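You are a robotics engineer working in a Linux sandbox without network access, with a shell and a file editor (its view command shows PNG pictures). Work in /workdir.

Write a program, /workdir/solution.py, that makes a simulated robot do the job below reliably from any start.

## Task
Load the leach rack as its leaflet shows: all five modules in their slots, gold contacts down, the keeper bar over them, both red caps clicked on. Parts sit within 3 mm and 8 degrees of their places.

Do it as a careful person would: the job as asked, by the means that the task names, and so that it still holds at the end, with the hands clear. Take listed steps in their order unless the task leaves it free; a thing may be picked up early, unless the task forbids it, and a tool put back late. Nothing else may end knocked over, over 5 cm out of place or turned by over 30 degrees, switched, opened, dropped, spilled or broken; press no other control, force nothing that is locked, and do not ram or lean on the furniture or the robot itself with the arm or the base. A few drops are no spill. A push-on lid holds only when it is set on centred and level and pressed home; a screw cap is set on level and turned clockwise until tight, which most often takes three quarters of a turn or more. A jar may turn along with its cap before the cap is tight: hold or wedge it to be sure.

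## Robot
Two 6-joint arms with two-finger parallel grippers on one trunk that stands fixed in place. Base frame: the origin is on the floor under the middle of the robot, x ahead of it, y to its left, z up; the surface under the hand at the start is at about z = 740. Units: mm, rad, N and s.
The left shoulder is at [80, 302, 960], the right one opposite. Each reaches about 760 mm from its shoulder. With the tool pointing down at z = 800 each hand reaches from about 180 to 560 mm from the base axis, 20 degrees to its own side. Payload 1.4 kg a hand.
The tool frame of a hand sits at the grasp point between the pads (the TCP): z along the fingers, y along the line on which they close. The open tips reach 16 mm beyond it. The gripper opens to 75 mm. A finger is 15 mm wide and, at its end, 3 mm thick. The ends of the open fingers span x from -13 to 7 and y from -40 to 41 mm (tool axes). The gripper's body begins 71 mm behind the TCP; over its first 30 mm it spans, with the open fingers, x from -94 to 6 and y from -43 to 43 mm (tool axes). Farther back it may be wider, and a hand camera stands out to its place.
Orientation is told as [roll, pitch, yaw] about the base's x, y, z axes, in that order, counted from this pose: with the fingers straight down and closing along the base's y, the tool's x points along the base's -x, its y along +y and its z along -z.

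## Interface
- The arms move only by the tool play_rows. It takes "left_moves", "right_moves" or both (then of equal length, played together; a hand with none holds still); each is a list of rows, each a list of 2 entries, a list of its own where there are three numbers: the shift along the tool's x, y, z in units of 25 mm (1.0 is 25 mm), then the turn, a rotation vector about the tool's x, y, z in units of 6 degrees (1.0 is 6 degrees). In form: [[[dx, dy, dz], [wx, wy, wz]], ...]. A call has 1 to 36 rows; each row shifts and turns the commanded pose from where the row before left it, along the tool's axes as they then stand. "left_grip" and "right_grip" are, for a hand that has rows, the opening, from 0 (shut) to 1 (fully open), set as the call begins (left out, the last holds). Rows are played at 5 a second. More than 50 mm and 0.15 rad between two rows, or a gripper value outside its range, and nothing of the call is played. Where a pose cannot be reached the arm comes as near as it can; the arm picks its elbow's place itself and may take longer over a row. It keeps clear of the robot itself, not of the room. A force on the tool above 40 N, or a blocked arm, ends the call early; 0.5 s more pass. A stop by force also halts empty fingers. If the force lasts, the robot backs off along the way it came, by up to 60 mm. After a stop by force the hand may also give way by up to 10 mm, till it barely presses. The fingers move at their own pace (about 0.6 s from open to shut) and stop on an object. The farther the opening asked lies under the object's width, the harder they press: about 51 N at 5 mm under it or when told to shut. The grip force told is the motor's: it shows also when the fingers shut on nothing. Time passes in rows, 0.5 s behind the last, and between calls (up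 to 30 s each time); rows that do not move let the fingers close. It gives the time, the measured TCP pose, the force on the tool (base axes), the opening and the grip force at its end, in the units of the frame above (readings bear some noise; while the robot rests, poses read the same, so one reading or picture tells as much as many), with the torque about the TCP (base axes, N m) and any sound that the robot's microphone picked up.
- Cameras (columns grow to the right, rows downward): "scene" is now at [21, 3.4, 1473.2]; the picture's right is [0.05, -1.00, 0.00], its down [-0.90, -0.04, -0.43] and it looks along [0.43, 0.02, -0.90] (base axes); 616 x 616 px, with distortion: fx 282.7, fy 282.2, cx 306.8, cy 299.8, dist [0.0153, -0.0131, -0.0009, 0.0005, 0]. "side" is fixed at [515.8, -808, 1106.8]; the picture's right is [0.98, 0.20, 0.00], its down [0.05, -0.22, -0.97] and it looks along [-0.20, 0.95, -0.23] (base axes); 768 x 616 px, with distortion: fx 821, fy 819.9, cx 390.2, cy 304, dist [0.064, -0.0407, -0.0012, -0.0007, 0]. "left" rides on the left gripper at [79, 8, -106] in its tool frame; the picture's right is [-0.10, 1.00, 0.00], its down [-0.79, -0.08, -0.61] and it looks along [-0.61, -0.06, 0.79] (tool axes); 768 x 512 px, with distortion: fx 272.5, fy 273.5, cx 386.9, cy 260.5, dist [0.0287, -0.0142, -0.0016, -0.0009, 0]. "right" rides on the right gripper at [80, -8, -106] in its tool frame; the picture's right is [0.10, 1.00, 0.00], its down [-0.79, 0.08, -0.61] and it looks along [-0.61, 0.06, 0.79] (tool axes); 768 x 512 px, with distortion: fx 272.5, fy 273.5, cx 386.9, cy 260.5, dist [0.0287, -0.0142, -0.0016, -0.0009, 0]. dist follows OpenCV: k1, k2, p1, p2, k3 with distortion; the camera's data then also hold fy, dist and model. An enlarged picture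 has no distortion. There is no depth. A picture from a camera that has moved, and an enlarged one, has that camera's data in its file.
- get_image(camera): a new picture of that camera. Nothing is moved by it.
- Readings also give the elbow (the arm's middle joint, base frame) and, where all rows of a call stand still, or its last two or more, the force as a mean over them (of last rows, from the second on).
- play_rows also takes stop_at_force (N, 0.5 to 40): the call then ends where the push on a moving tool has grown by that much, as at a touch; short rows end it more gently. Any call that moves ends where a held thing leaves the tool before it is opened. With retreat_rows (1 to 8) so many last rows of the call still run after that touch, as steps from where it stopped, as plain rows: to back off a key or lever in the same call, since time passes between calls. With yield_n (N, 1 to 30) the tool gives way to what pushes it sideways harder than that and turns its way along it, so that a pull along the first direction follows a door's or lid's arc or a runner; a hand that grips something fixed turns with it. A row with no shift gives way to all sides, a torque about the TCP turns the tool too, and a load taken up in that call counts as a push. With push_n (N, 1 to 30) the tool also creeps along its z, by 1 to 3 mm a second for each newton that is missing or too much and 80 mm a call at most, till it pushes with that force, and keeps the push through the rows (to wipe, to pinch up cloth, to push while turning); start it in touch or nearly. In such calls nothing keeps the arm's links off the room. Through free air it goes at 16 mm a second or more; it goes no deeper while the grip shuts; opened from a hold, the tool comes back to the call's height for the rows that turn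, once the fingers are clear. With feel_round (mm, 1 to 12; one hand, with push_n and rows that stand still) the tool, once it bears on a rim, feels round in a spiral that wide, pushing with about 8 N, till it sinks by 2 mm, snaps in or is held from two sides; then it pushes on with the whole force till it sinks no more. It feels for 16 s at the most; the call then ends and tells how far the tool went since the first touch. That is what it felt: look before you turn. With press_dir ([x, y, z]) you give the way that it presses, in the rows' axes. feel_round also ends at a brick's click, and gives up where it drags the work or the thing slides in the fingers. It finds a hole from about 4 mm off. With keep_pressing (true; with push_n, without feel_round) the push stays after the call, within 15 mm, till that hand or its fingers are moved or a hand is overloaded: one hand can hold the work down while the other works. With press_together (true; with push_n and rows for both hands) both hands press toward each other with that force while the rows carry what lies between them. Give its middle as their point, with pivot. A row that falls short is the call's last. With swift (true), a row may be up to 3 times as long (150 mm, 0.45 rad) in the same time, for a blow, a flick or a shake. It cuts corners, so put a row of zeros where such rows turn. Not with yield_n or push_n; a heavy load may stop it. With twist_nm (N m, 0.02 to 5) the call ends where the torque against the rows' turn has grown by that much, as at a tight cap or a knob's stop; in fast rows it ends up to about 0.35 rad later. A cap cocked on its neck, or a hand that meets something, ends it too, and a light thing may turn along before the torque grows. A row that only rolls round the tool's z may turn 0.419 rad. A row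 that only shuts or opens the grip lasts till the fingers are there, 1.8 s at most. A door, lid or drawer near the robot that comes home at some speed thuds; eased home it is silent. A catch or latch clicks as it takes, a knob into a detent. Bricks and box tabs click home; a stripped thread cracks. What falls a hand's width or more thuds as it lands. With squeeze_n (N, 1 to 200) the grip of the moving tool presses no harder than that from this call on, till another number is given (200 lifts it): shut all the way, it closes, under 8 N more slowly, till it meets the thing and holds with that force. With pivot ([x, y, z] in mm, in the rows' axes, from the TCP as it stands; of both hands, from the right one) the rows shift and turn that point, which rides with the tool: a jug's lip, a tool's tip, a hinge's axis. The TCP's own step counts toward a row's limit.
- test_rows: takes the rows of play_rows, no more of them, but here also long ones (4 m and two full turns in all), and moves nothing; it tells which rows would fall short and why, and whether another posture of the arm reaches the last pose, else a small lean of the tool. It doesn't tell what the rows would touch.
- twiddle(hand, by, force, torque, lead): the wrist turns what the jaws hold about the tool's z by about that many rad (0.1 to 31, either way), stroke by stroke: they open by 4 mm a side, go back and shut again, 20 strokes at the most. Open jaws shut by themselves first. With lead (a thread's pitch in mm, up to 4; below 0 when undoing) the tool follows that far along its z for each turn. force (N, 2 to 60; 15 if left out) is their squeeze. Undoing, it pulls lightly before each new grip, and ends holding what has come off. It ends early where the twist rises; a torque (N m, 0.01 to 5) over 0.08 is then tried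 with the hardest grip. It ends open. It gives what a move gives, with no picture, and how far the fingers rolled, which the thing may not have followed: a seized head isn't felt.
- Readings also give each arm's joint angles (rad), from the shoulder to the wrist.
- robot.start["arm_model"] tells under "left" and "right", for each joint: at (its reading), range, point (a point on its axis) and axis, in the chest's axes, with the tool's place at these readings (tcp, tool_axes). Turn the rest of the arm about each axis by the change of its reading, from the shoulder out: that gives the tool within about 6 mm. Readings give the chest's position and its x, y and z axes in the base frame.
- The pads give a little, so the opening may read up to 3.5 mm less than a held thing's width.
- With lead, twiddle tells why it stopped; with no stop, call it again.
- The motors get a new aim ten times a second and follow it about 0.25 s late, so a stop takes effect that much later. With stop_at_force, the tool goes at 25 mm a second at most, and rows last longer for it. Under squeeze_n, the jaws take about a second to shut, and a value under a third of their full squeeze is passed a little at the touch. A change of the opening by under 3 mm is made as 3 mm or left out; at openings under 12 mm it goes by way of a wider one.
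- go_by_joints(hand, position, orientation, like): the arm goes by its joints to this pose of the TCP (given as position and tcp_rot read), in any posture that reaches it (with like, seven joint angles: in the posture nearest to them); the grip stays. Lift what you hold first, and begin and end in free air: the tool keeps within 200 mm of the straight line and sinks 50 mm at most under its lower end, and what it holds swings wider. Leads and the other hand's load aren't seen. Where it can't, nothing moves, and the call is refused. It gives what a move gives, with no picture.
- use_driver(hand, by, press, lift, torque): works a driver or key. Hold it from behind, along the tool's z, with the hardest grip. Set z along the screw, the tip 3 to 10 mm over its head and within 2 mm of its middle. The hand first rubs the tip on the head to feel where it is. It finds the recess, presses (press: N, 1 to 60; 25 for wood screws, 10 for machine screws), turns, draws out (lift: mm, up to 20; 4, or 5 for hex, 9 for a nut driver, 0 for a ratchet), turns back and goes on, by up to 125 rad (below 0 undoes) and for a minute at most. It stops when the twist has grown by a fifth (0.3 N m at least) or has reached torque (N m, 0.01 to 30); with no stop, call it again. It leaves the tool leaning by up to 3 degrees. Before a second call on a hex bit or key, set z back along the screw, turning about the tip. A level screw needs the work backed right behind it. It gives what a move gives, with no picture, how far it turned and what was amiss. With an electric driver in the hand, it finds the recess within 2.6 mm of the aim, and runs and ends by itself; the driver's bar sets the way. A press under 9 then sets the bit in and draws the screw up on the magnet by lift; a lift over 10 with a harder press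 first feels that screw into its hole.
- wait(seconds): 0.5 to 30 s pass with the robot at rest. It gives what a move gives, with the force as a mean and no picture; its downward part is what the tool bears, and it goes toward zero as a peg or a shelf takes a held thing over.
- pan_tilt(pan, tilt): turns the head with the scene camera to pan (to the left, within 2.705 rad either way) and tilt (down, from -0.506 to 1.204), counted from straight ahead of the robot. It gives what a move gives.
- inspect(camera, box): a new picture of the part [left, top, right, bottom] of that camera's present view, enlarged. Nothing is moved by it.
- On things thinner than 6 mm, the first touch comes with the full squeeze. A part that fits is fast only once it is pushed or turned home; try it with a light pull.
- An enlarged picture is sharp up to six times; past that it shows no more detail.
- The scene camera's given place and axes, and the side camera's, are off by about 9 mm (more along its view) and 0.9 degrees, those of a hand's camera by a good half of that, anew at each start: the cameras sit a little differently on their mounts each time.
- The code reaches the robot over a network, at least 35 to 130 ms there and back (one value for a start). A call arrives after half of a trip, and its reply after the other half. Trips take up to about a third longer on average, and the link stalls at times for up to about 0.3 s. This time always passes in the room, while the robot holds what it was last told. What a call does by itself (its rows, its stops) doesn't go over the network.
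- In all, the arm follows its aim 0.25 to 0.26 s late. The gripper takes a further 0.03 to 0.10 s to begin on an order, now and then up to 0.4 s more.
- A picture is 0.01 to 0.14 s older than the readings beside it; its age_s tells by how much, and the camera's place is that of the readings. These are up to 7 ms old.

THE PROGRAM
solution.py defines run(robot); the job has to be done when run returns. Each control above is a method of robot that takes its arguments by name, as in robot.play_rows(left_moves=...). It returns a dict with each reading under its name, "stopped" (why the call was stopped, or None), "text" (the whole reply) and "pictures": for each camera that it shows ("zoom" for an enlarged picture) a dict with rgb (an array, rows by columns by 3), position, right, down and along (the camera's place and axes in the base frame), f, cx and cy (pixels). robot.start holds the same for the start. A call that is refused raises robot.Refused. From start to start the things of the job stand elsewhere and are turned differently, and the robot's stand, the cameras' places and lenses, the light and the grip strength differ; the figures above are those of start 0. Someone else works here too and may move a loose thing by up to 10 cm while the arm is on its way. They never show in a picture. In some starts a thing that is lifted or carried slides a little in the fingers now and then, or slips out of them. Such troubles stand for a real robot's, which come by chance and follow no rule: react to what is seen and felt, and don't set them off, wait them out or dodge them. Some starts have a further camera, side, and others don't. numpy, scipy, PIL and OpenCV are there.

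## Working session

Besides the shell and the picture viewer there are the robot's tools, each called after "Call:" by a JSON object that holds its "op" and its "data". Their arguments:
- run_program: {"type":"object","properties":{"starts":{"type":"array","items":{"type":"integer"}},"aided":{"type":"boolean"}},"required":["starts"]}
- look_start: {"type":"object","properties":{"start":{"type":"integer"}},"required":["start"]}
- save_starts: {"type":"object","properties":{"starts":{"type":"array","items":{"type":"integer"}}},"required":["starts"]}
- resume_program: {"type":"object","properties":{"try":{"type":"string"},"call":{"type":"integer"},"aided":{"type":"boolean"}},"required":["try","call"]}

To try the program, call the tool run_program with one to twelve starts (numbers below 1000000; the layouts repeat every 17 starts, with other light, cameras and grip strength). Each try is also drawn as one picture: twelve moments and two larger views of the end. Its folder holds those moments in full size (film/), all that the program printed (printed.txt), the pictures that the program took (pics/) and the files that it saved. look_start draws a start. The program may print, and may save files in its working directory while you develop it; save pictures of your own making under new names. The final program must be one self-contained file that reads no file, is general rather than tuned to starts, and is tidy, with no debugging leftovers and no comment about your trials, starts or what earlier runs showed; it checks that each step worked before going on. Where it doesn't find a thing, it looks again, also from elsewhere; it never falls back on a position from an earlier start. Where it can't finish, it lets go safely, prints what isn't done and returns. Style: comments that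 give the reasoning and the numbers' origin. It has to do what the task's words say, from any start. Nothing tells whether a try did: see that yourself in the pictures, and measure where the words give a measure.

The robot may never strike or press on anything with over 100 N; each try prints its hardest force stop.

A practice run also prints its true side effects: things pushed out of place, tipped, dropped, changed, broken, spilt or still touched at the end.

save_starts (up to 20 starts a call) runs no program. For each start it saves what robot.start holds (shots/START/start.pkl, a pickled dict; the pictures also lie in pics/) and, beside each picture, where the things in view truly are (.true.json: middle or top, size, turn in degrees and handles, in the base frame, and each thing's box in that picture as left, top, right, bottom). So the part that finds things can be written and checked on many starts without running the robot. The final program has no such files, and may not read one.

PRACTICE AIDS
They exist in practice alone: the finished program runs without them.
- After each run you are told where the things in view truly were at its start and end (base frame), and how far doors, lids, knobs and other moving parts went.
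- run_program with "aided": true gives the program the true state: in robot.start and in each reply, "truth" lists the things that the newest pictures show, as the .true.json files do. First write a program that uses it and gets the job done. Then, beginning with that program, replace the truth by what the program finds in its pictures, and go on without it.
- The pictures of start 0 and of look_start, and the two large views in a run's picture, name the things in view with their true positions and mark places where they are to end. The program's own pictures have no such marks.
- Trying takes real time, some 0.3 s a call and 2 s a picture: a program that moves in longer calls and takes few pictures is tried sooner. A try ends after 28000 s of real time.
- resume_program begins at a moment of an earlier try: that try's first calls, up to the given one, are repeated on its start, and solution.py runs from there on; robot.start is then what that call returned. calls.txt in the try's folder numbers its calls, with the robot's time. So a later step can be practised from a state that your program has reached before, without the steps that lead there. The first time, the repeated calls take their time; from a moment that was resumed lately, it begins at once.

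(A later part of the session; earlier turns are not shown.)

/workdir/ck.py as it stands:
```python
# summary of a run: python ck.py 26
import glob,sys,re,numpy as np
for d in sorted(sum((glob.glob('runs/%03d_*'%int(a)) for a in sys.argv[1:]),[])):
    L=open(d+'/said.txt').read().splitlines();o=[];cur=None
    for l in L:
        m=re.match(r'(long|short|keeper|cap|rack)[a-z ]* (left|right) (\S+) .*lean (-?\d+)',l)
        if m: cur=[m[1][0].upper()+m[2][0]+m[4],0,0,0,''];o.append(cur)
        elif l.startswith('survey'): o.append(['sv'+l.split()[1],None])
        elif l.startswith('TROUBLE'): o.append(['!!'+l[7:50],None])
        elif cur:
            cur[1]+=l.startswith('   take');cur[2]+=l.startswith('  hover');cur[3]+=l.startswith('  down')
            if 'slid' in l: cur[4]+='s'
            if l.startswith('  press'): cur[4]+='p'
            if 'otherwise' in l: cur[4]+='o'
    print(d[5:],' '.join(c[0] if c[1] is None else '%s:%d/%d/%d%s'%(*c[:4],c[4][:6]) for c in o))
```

Call:
{"op": "run_program", "data": {"starts": [54,40,41,42,43,44,45,46]}}

```text
start 54: the program ran to its end; ended at 690 s after 291 calls; force stops 0; side effects: none; picture: runs/026_start54/film.png
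truly, at the start (base frame, mm): scrap module middle [540.0, 155.0, 764.0], turned 0.0 degrees; laptop scrap module middle [580.0, -110.0, 763.0], turned 0.0 degrees; scrap module middle [540.0, 200.0, 764.0], turned 0.0 degrees; laptop scrap module middle [580.0, -155.0, 763.0], turned 0.0 degrees; scrap module middle [540.0, 245.0, 764.0], turned 0.0 degrees; keeper bar middle [462.0, -157.0, 762.0], turned -50.0 degrees; post cap middle [424.0, -73.0, 756.0], turned 140.0 degrees; post cap middle [669.0, -88.0, 756.0], turned -89.0 degrees; folded scrub top middle [559.0, -424.0, 769.0], turned -89.0 degrees; folded scrub top middle [576.0, -419.0, 749.0], turned -91.0 degrees; rack kit board middle [540.0, 20.0, 749.0], turned -90.0 degrees; blue scrub top middle [570.0, 485.0, 758.0], its own corners (two of the hem, then the upper outer ends) [[487.0, 681.0, 742.0], [354.0, 330.0, 741.0], [663.0, 264.0, 741.0], [631.0, 763.0, 747.0]], the middle of its top edge [685.0, 485.0, 752.0], 38% lying open; leach rack middle [570.0, 20.0, 776.0], turned -90.0 degrees
truly, at the end (base frame, mm): scrap module middle [580.0, 19.0, 771.0], turned -91.0 degrees; laptop scrap module middle [514.0, 20.0, 771.0], turned 89.0 degrees; scrap module middle [492.0, 21.0, 771.0], turned -91.0 degrees; laptop scrap module middle [558.0, 20.0, 771.0], turned 89.0 degrees; scrap module middle [536.0, 20.0, 771.0], turned -91.0 degrees; keeper bar middle [537.0, 21.0, 801.0], turned -91.0 degrees; post cap middle [604.0, 20.0, 804.0], turned 107.0 degrees; post cap middle [708.0, -25.0, 748.0], turned -173.0 degrees; folded scrub top middle [559.0, -424.0, 769.0], turned -89.0 degrees; blue scrub top middle [571.0, 485.0, 758.0], its own corners (two of the hem, then the upper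 outer ends) [[487.0, 681.0, 742.0], [354.0, 330.0, 741.0], [662.0, 264.0, 740.0], [631.0, 763.0, 747.0]], the middle of its top edge [685.0, 485.0, 752.0], 38% lying open; folded scrub top middle [576.0, -419.0, 749.0], turned -91.0 degrees
TROUBLE 258 the fingers missed the cap
TROUBLE 263 a cap lies out of reach
TROUBLE 267 a cap lies out of reach
TROUBLE 271 a cap lies out of reach
TROUBLE 275 a cap lies out of reach
TROUBLE 279 a cap lies out of reach
TROUBLE 283 a cap lies out of reach
TROUBLE 287 a cap lies out of reach
TROUBLE 291 a cap lies out of reach
Not finished: a cap lies out of reach. Not in place: 1 x cap

start 40: the program ran to its end; ended at 576 s after 387 calls; force stops 0; side effects: none; picture: runs/026_start40/film.png
truly, at the start (base frame, mm): scrap module middle [390.0, 55.0, 764.0], turned 0.0 degrees; laptop scrap module middle [430.0, -210.0, 763.0], turned 0.0 degrees; scrap module middle [390.0, 100.0, 764.0], turned 0.0 degrees; laptop scrap module middle [430.0, -255.0, 763.0], turned 0.0 degrees; scrap module middle [390.0, 145.0, 764.0], turned 0.0 degrees; keeper bar middle [420.0, -312.0, 762.0], turned -90.0 degrees; post cap middle [307.0, -83.0, 756.0], turned -99.0 degrees; post cap middle [492.0, 23.0, 757.0], turned 172.0 degrees; rack kit board middle [390.0, -80.0, 749.0], turned -90.0 degrees; leach rack middle [420.0, -80.0, 776.0], turned -90.0 degrees; blue scrub top middle [420.0, 385.0, 758.0], its own corners (two of the hem, then the upper outer ends) [[337.0, 581.0, 742.0], [204.0, 230.0, 741.0], [513.0, 164.0, 741.0], [481.0, 663.0, 747.0]], the middle of its top edge [535.0, 386.0, 752.0], 38% lying open; leach rack leaflet middle [691.0, -42.0, 873.0], turned -91.0 degrees
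truly, at the end (base frame, mm): scrap module middle [465.0, -80.0, 772.0], turned 90.0 degrees; laptop scrap module middle [443.0, -80.0, 772.0], turned 91.0 degrees; scrap module middle [421.0, -80.0, 772.0], turned 90.0 degrees; laptop scrap module middle [399.0, -80.0, 772.0], turned 91.0 degrees; scrap module middle [377.0, -80.0, 772.0], turned -90.0 degrees; keeper bar middle [421.0, -79.0, 802.0], turned -90.0 degrees; post cap middle [489.0, -79.0, 804.0], turned 178.0 degrees; post cap middle [353.0, -80.0, 804.0], turned 137.0 degrees; folded scrub top middle [409.0, -524.0, 769.0], turned -89.0 degrees; folded scrub top middle [426.0, -519.0, 749.0], turned -91.0 degrees; blue scrub top middle [420.0, 385.0, 758.0], its own corners (two of the hem, then the upper outer ends) [[337.0, 581.0, 742.0], [204.0, 230.0, 741.0], [512.0, 164.0, 740.0], [481.0, 663.0, 747.0]], the middle of its top edge [535.0, 386.0, 752.0], 38% lying open; rack kit board middle [390.0, -80.0, 750.0], turned -90.0 degrees; leach rack middle [421.0, -80.0, 777.0], turned -90.0 degrees
TROUBLE 353 the cap is not where it was
The rack is loaded: five modules, the keeper bar and both caps.

start 41: the program ran to its end; ended at 383 s after 205 calls; force stops 0; side effects: none; picture: runs/026_start41/film.png
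truly, at the start (base frame, mm): scrap module middle [390.0, 55.0, 764.0], turned 0.0 degrees; laptop scrap module middle [430.0, -210.0, 763.0], turned 0.0 degrees; scrap module middle [390.0, 100.0, 764.0], turned 0.0 degrees; laptop scrap module middle [430.0, -255.0, 763.0], turned 0.0 degrees; scrap module middle [390.0, 145.0, 764.0], turned 0.0 degrees; keeper bar middle [420.0, -312.0, 762.0], turned -90.0 degrees; post cap middle [512.0, 20.0, 757.0], turned 178.0 degrees; post cap middle [305.0, 2.0, 757.0], turned 110.0 degrees; rack kit board middle [390.0, -80.0, 749.0], turned -90.0 degrees; leach rack middle [420.0, -80.0, 776.0], turned -90.0 degrees; blue scrub top middle [420.0, 385.0, 758.0], its own corners (two of the hem, then the upper outer ends) [[337.0, 581.0, 742.0], [204.0, 230.0, 741.0], [513.0, 164.0, 741.0], [481.0, 663.0, 747.0]], the middle of its top edge [535.0, 386.0, 752.0], 38% lying open; leach rack leaflet middle [641.0, -69.0, 873.0], turned -89.0 degrees; green scrub top middle [667.0, 405.0, 757.0], its own corners (two of the hem, then the upper outer ends) [[889.0, 212.0, 742.0], [825.0, 589.0, 742.0], [561.0, 678.0, 747.0], [575.0, 201.0, 744.0]], the middle of its top edge [552.0, 415.0, 742.0], 37% lying open
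truly, at the end (base frame, mm): scrap module middle [464.0, -81.0, 771.0], turned 90.0 degrees; laptop scrap module middle [442.0, -81.0, 771.0], turned 90.0 degrees; scrap module middle [420.0, -80.0, 771.0], turned -90.0 degrees; laptop scrap module middle [398.0, -80.0, 771.0], turned 90.0 degrees; scrap module middle [376.0, -81.0, 771.0], turned -90.0 degrees; keeper bar middle [420.0, -81.0, 801.0], turned -90.0 degrees; post cap middle [352.0, -80.0, 804.0], turned 172.0 degrees; post cap middle [488.0, -80.0, 804.0], turned 48.0 degrees; blue scrub top middle [420.0, 385.0, 758.0], its own corners (two of the hem, then the upper outer ends) [[337.0, 581.0, 742.0], [204.0, 230.0, 741.0], [512.0, 164.0, 740.0], [481.0, 663.0, 747.0]], the middle of its top edge [535.0, 386.0, 752.0], 38% lying open; folded scrub top middle [409.0, -524.0, 769.0], turned -89.0 degrees; folded scrub top middle [426.0, -519.0, 749.0], turned -91.0 degrees; green scrub top middle [667.0, 405.0, 757.0], its own corners (two of the hem, then the upper outer ends) [[889.0, 212.0, 742.0], [825.0, 589.0, 742.0], [561.0, 678.0, 747.0], [575.0, 201.0, 744.0]], the middle of its top edge [552.0, 415.0, 742.0], 37% lying open; rack kit board middle [390.0, -80.0, 749.0], turned -90.0 degrees; leach rack middle [420.0, -80.0, 776.0], turned -90.0 degrees
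The rack is loaded: five modules, the keeper bar and both caps.

start 42: the program ran to its end; ended at 453 s after 230 calls; force stops 0; side effects: none; picture: runs/026_start42/film.png
truly, at the start (base frame, mm): scrap module middle [440.0, 205.0, 764.0], turned 0.0 degrees; laptop scrap module middle [480.0, -60.0, 763.0], turned 0.0 degrees; scrap module middle [440.0, 250.0, 764.0], turned 0.0 degrees; laptop scrap module middle [480.0, -105.0, 763.0], turned 0.0 degrees; scrap module middle [440.0, 295.0, 764.0], turned 0.0 degrees; keeper bar middle [303.0, 108.0, 762.0], turned -139.0 degrees; post cap middle [539.0, 208.0, 757.0], turned 136.0 degrees; post cap middle [565.0, -58.0, 756.0], turned 44.0 degrees; folded scrub top middle [459.0, -374.0, 769.0], turned -89.0 degrees; folded scrub top middle [476.0, -369.0, 749.0], turned -91.0 degrees; blue scrub top middle [470.0, 535.0, 758.0], its own corners (two of the hem, then the upper outer ends) [[387.0, 731.0, 742.0], [254.0, 380.0, 741.0], [563.0, 314.0, 741.0], [531.0, 813.0, 747.0]], the middle of its top edge [585.0, 535.0, 752.0], 38% lying open; rack kit board middle [440.0, 70.0, 749.0], turned -90.0 degrees; leach rack middle [470.0, 70.0, 776.0], turned -90.0 degrees
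truly, at the end (base frame, mm): scrap module middle [514.0, 70.0, 772.0], turned -90.0 degrees; laptop scrap module middle [493.0, 70.0, 772.0], turned -90.0 degrees; scrap module middle [470.0, 69.0, 772.0], turned -90.0 degrees; laptop scrap module middle [448.0, 70.0, 772.0], turned 90.0 degrees; scrap module middle [426.0, 70.0, 772.0], turned -90.0 degrees; keeper bar middle [470.0, 69.0, 802.0], turned -90.0 degrees; post cap middle [538.0, 70.0, 804.0], turned 119.0 degrees; post cap middle [402.0, 70.0, 804.0], turned 14.0 degrees; folded scrub top middle [459.0, -374.0, 769.0], turned -89.0 degrees; blue scrub top middle [470.0, 535.0, 758.0], its own corners (two of the hem, then the upper outer ends) [[387.0, 731.0, 742.0], [254.0, 380.0, 741.0], [563.0, 314.0, 740.0], [531.0, 813.0, 747.0]], the middle of its top edge [585.0, 535.0, 752.0], 38% lying open; folded scrub top middle [476.0, -369.0, 749.0], turned -91.0 degrees
TROUBLE 195 the cap is not where it was
The rack is loaded: five modules, the keeper bar and both caps.

start 43: the program ran to its end; ended at 391 s after 202 calls; force stops 0; side effects: none; picture: runs/026_start43/film.png
truly, at the start (base frame, mm): scrap module middle [440.0, 155.0, 764.0], turned 0.0 degrees; laptop scrap module middle [480.0, -110.0, 763.0], turned 0.0 degrees; scrap module middle [440.0, 200.0, 764.0], turned 0.0 degrees; laptop scrap module middle [480.0, -155.0, 763.0], turned 0.0 degrees; scrap module middle [440.0, 245.0, 764.0], turned 0.0 degrees; keeper bar middle [470.0, -212.0, 762.0], turned -90.0 degrees; post cap middle [346.0, 58.0, 757.0], turned 60.0 degrees; post cap middle [359.0, 8.0, 756.0], turned -62.0 degrees; rack kit board middle [440.0, 20.0, 749.0], turned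 -90.0 degrees; leach rack middle [470.0, 20.0, 776.0], turned -90.0 degrees; blue scrub top middle [470.0, 485.0, 758.0], its own corners (two of the hem, then the upper outer ends) [[387.0, 681.0, 742.0], [254.0, 330.0, 741.0], [563.0, 264.0, 741.0], [531.0, 763.0, 747.0]], the middle of its top edge [585.0, 486.0, 752.0], 38% lying open
truly, at the end (base frame, mm): scrap module middle [514.0, 20.0, 771.0], turned -90.0 degrees; laptop scrap module middle [492.0, 19.0, 771.0], turned 90.0 degrees; scrap module middle [470.0, 19.0, 771.0], turned -90.0 degrees; laptop scrap module middle [448.0, 19.0, 771.0], turned 90.0 degrees; scrap module middle [426.0, 20.0, 771.0], turned -90.0 degrees; keeper bar middle [471.0, 20.0, 801.0], turned -90.0 degrees; post cap middle [402.0, 20.0, 804.0], turned 88.0 degrees; post cap middle [538.0, 20.0, 804.0], turned -121.0 degrees; folded scrub top middle [459.0, -424.0, 769.0], turned -89.0 degrees; blue scrub top middle [470.0, 485.0, 758.0], its own corners (two of the hem, then the upper outer ends) [[387.0, 681.0, 742.0], [254.0, 330.0, 741.0], [561.0, 263.0, 740.0], [531.0, 763.0, 747.0]], the middle of its top edge [585.0, 486.0, 752.0], 38% lying open; folded scrub top middle [476.0, -419.0, 749.0], turned -91.0 degrees
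The rack is loaded: five modules, the keeper bar and both caps.

start 44: the program ran to its end; ended at 411 s after 221 calls; force stops 0; side effects: none; picture: runs/026_start44/film.png
truly, at the start (base frame, mm): scrap module middle [440.0, 105.0, 764.0], turned 0.0 degrees; laptop scrap module middle [480.0, -160.0, 763.0], turned 0.0 degrees; scrap module middle [440.0, 150.0, 764.0], turned 0.0 degrees; laptop scrap module middle [480.0, -205.0, 763.0], turned 0.0 degrees; scrap module middle [440.0, 195.0, 764.0], turned 0.0 degrees; keeper bar middle [492.0, -263.0, 762.0], turned 99.0 degrees; post cap middle [354.0, -85.0, 756.0], turned -126.0 degrees; post cap middle [362.0, -148.0, 756.0], turned -117.0 degrees; folded scrub top middle [459.0, -474.0, 769.0], turned -89.0 degrees; folded scrub top middle [476.0, -469.0, 749.0], turned -91.0 degrees; rack kit board middle [440.0, -30.0, 749.0], turned -90.0 degrees; blue scrub top middle [470.0, 435.0, 758.0], its own corners (two of the hem, then the upper outer ends) [[387.0, 631.0, 742.0], [254.0, 280.0, 741.0], [563.0, 214.0, 741.0], [531.0, 713.0, 747.0]], the middle of its top edge [585.0, 436.0, 752.0], 38% lying open; leach rack middle [470.0, -30.0, 776.0], turned -90.0 degrees; leach rack leaflet middle [698.0, 7.0, 873.0], turned -92.0 degrees
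truly, at the end (base frame, mm): scrap module middle [514.0, -30.0, 771.0], turned -90.0 degrees; laptop scrap module middle [492.0, -31.0, 771.0], turned 90.0 degrees; scrap module middle [470.0, -30.0, 771.0], turned -90.0 degrees; laptop scrap module middle [448.0, -30.0, 771.0], turned 90.0 degrees; scrap module middle [426.0, -30.0, 771.0], turned -90.0 degrees; keeper bar middle [470.0, -31.0, 802.0], turned 90.0 degrees; post cap middle [538.0, -30.0, 804.0], turned -64.0 degrees; post cap middle [402.0, -30.0, 804.0], turned -175.0 degrees; folded scrub top middle [459.0, -474.0, 769.0], turned -89.0 degrees; blue scrub top middle [470.0, 435.0, 758.0], its own corners (two of the hem, then the upper outer ends) [[387.0, 631.0, 742.0], [254.0, 280.0, 741.0], [562.0, 214.0, 740.0], [531.0, 713.0, 747.0]], the middle of its top edge [585.0, 436.0, 752.0], 38% lying open; folded scrub top middle [476.0, -469.0, 749.0], turned -91.0 degrees
The rack is loaded: five modules, the keeper bar and both caps.

start 45: the program ran to its end; ended at 487 s after 264 calls; force stops 0; side effects: none; picture: runs/026_start45/film.png
truly, at the start (base frame, mm): scrap module middle [490.0, 105.0, 764.0], turned 0.0 degrees; laptop scrap module middle [530.0, -160.0, 763.0], turned 0.0 degrees; scrap module middle [490.0, 150.0, 764.0], turned 0.0 degrees; laptop scrap module middle [530.0, -205.0, 763.0], turned 0.0 degrees; scrap module middle [490.0, 195.0, 764.0], turned 0.0 degrees; keeper bar middle [356.0, -128.0, 762.0], turned 15.0 degrees; post cap middle [457.0, -200.0, 756.0], turned 125.0 degrees; post cap middle [340.0, -261.0, 748.0], turned -123.0 degrees; folded scrub top middle [509.0, -474.0, 769.0], turned -89.0 degrees; folded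 scrub top middle [526.0, -469.0, 749.0], turned -91.0 degrees; blue scrub top middle [520.0, 435.0, 758.0], its own corners (two of the hem, then the upper outer ends) [[437.0, 631.0, 742.0], [304.0, 280.0, 741.0], [613.0, 214.0, 741.0], [581.0, 713.0, 747.0]], the middle of its top edge [635.0, 435.0, 752.0], 38% lying open; rack kit board middle [490.0, -30.0, 749.0], turned -90.0 degrees; leach rack middle [520.0, -30.0, 776.0], turned -90.0 degrees
truly, at the end (base frame, mm): scrap module middle [532.0, -33.0, 772.0], turned 90.0 degrees; laptop scrap module middle [466.0, -34.0, 772.0], turned 90.0 degrees; scrap module middle [488.0, -34.0, 772.0], turned -90.0 degrees; laptop scrap module middle [510.0, -34.0, 772.0], turned 90.0 degrees; scrap module middle [444.0, -33.0, 772.0], turned -90.0 degrees; keeper bar middle [488.0, -33.0, 802.0], turned -91.0 degrees; post cap middle [556.0, -34.0, 804.0], turned 76.0 degrees; post cap middle [420.0, -33.0, 804.0], turned -49.0 degrees; folded scrub top middle [509.0, -474.0, 769.0], turned -89.0 degrees; blue scrub top middle [520.0, 435.0, 758.0], its own corners (two of the hem, then the upper outer ends) [[437.0, 631.0, 742.0], [304.0, 280.0, 741.0], [612.0, 214.0, 741.0], [581.0, 713.0, 747.0]], the middle of its top edge [635.0, 435.0, 752.0], 38% lying open; folded scrub top middle [526.0, -469.0, 749.0], turned -91.0 degrees
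The rack is loaded: five modules, the keeper bar and both caps.

start 46: the program ran to its end; ended at 399 s after 195 calls; force stops 0; side effects: none; picture: runs/026_start46/film.png
truly, at the start (base frame, mm): scrap module middle [440.0, 205.0, 764.0], turned 0.0 degrees; laptop scrap module middle [480.0, -60.0, 763.0], turned 0.0 degrees; scrap module middle [440.0, 250.0, 764.0], turned 0.0 degrees; laptop scrap module middle [480.0, -105.0, 763.0], turned 0.0 degrees; scrap module middle [440.0, 295.0, 764.0], turned 0.0 degrees; keeper bar middle [306.0, -59.0, 762.0], turned 175.0 degrees; post cap middle [558.0, -102.0, 756.0], turned 65.0 degrees; post cap middle [525.0, -153.0, 756.0], turned 80.0 degrees; folded scrub top middle [459.0, -374.0, 769.0], turned -89.0 degrees; folded scrub top middle [476.0, -369.0, 749.0], turned -91.0 degrees; rack kit board middle [440.0, 70.0, 749.0], turned -90.0 degrees; leach rack middle [470.0, 70.0, 776.0], turned -90.0 degrees; blue scrub top middle [470.0, 535.0, 758.0], its own corners (two of the hem, then the upper outer ends) [[387.0, 731.0, 742.0], [254.0, 380.0, 741.0], [562.0, 314.0, 741.0], [531.0, 813.0, 747.0]], the middle of its top edge [585.0, 536.0, 752.0], 38% lying open
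truly, at the end (base frame, mm): scrap module middle [514.0, 70.0, 771.0], turned -90.0 degrees; laptop scrap module middle [492.0, 70.0, 771.0], turned -90.0 degrees; scrap module middle [471.0, 70.0, 771.0], turned -90.0 degrees; laptop scrap module middle [448.0, 69.0, 771.0], turned 90.0 degrees; scrap module middle [426.0, 70.0, 771.0], turned -90.0 degrees; keeper bar middle [470.0, 69.0, 801.0], turned -90.0 degrees; post cap middle [402.0, 70.0, 804.0], turned 72.0 degrees; post cap middle [538.0, 70.0, 804.0], turned 116.0 degrees; folded scrub top middle [459.0, -374.0, 769.0], turned -89.0 degrees; folded scrub top middle [476.0, -369.0, 749.0], turned -91.0 degrees; blue scrub top middle [470.0, 535.0, 758.0], its own corners (two of the hem, then the upper outer ends) [[387.0, 731.0, 742.0], [254.0, 380.0, 741.0], [562.0, 314.0, 740.0], [531.0, 813.0, 747.0]], the middle of its top edge [585.0, 536.0, 752.0], 38% lying open
The rack is loaded: five modules, the keeper bar and both caps.
```

```bash
cd /workdir; python ck.py 26
```

```text
026_start40 sv2 Lr22:2/2/1 Lr22:2/3/1 Ll22:3/2/1 Sr12:2/2/1 Sr12:4/2/1 Kr12:2/33/23s !! in lower 302 the keeper bar does not go in Cr12:3/4/1p Cl22:2/0/0 !! 353 the cap is not where it was sv2 Cl22:2/5/1p
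026_start41 sv2 Lr22:2/2/1 Ll22:2/4/1 Ll22:2/3/1 Sr12:2/2/1 Sr12:2/3/1 Kr12:2/2/1 Cr12:2/2/1p Cl22:3/2/1pp
026_start42 sv12 Ll22:2/2/1 Ll12:2/2/1 Ll12:2/2/1 Sl32:3/2/1s Sr22:3/3/1 Kl12:2/2/1 Cl22:3/2/1p Cr32:1/0/0 !! 195 the cap is not where it was sv2 Cr22:4/4/1p
026_start43 sv2 Ll22:3/2/1 Ll22:2/2/1 Ll12:2/2/1 Sr32:2/3/1s Sr22:2/3/1 Kr22:3/2/1 Cl32:2/2/1p Cl12:2/2/1p
026_start44 sv2 Ll32:2/4/1 Ll22:4/6/1 Ll12:3/2/1 Sr22:2/2/1 Sr12:3/2/1 Kr22:2/2/1 Cr22:2/2/1p Cr12:2/3/1p
026_start45 sv2 Rr22:2/0/0 Lr32:3/2/1 Ll32:2/13/6 Ll22:2/2/1 Sr22:2/2/1 Sr22:2/2/1 Kr22:2/4/1 Cr32:2/2/1p Cr12:2/4/1pp
026_start46 sv2 Ll22:2/2/1 Ll12:2/2/1 Ll12:2/2/1 Sl32:3/2/1s Sr22:3/2/1 Kl22:2/2/1 Cr32:2/2/1p Cr22:4/2/0
026_start54 sv2 Rl22:2/0/0 Ll42:2/2/1 Ll22:2/4/1 Ll22:2/2/1 Sr42:3/2/1 Sr32:2/2/1 Rl22:2/0/0 Kr32:2/4/1 Cl42:3/11/5p Cr42:5/0/0 !! 258 the fingers missed the cap sv2 !! 263 a cap lies out of reach sv2 !! 267 a cap lies out of reach sv2 !! 271 a cap lies out of reach sv2 !! 275 a cap lies out of reach sv2 !! 279 a cap lies out of reach sv2 !! 283 a cap lies out of reach sv2 !! 287 a cap lies out of reach sv2 !! 291 a cap lies out of reach
```

```bash
cd /workdir && ls && wc -l src/*.py && ls runs | tail -12 && python ck.py 26
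```

```text
a1.py
a2.py
a3.py
a4.py
a5.py
a6.py
a7.py
a8.py
caps.pkl
ck.py
core.py
dv.py
dv2.py
e1.py
e2.py
e3.py
e4.py
e5.py
e6.py
e7.py
e8.py
e9.py
e_lim.py
e_mv.py
e_nudge.py
e_scrub.py
e_sp.py
ed.py
explib.py
fing.pkl
id.npy
idp.npy
ims.pkl
kin.py
lay.py
mk.sh
mont.py
o.txt
o1.txt
o2.txt
pics
reach.py
runs
sf.py
shots
solution.py
src
src_018
src_021
st.py
start0
t1.py
t10.py
t11.py
t12.py
t13.py
t14.py
t15.py
t16.py
t17.py
t18.py
t19.py
t2.py
t20.py
t21.py
t22.py
t23.py
t24.py
t3.py
t4.py
t5.py
t6.py
t7.py
t8.py
t9.py
ta.py
v
v1.py
v2.py
v3.py
   77 src/a_base.py
  277 src/b2_shape.py
  141 src/b_view.py
  254 src/c_arm.py
  720 src/d_job.py
   52 src/z_dev.py
 1521 total
023_start39
023_start48
024_start37
025_start37
026_start40
026_start41
026_start42
026_start43
026_start44
026_start45
026_start46
026_start54
026_start40 sv2 Lr22:2/2/1 Lr22:2/3/1 Ll22:3/2/1 Sr12:2/2/1 Sr12:4/2/1 Kr12:2/33/23s !! in lower 302 the keeper bar does not go in Cr12:3/4/1p Cl22:2/0/0 !! 353 the cap is not where it was sv2 Cl22:2/5/1p
026_start41 sv2 Lr22:2/2/1 Ll22:2/4/1 Ll22:2/3/1 Sr12:2/2/1 Sr12:2/3/1 Kr12:2/2/1 Cr12:2/2/1p Cl22:3/2/1pp
026_start42 sv12 Ll22:2/2/1 Ll12:2/2/1 Ll12:2/2/1 Sl32:3/2/1s Sr22:3/3/1 Kl12:2/2/1 Cl22:3/2/1p Cr32:1/0/0 !! 195 the cap is not where it was sv2 Cr22:4/4/1p
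026_start43 sv2 Ll22:3/2/1 Ll22:2/2/1 Ll12:2/2/1 Sr32:2/3/1s Sr22:2/3/1 Kr22:3/2/1 Cl32:2/2/1p Cl12:2/2/1p
026_start44 sv2 Ll32:2/4/1 Ll22:4/6/1 Ll12:3/2/1 Sr22:2/2/1 Sr12:3/2/1 Kr22:2/2/1 Cr22:2/2/1p Cr12:2/3/1p
026_start45 sv2 Rr22:2/0/0 Lr32:3/2/1 Ll32:2/13/6 Ll22:2/2/1 Sr22:2/2/1 Sr22:2/2/1 Kr22:2/4/1 Cr32:2/2/1p Cr12:2/4/1pp
026_start46 sv2 Ll22:2/2/1 Ll12:2/2/1 Ll12:2/2/1 Sl32:3/2/1s Sr22:3/2/1 Kl22:2/2/1 Cr32:2/2/1p Cr22:4/2/0
026_start54 sv2 Rl22:2/0/0 Ll42:2/2/1 Ll22:2/4/1 Ll22:2/2/1 Sr42:3/2/1 Sr32:2/2/1 Rl22:2/0/0 Kr32:2/4/1 Cl42:3/11/5p Cr42:5/0/0 !! 258 the fingers missed the cap sv2 !! 263 a cap lies out of reach sv2 !! 267 a cap lies out of reach sv2 !! 271 a cap lies out of reach sv2 !! 275 a cap lies out of reach sv2 !! 279 a cap lies out of reach sv2 !! 283 a cap lies out of reach sv2 !! 287 a cap lies out of reach sv2 !! 291 a cap lies out of reach
```

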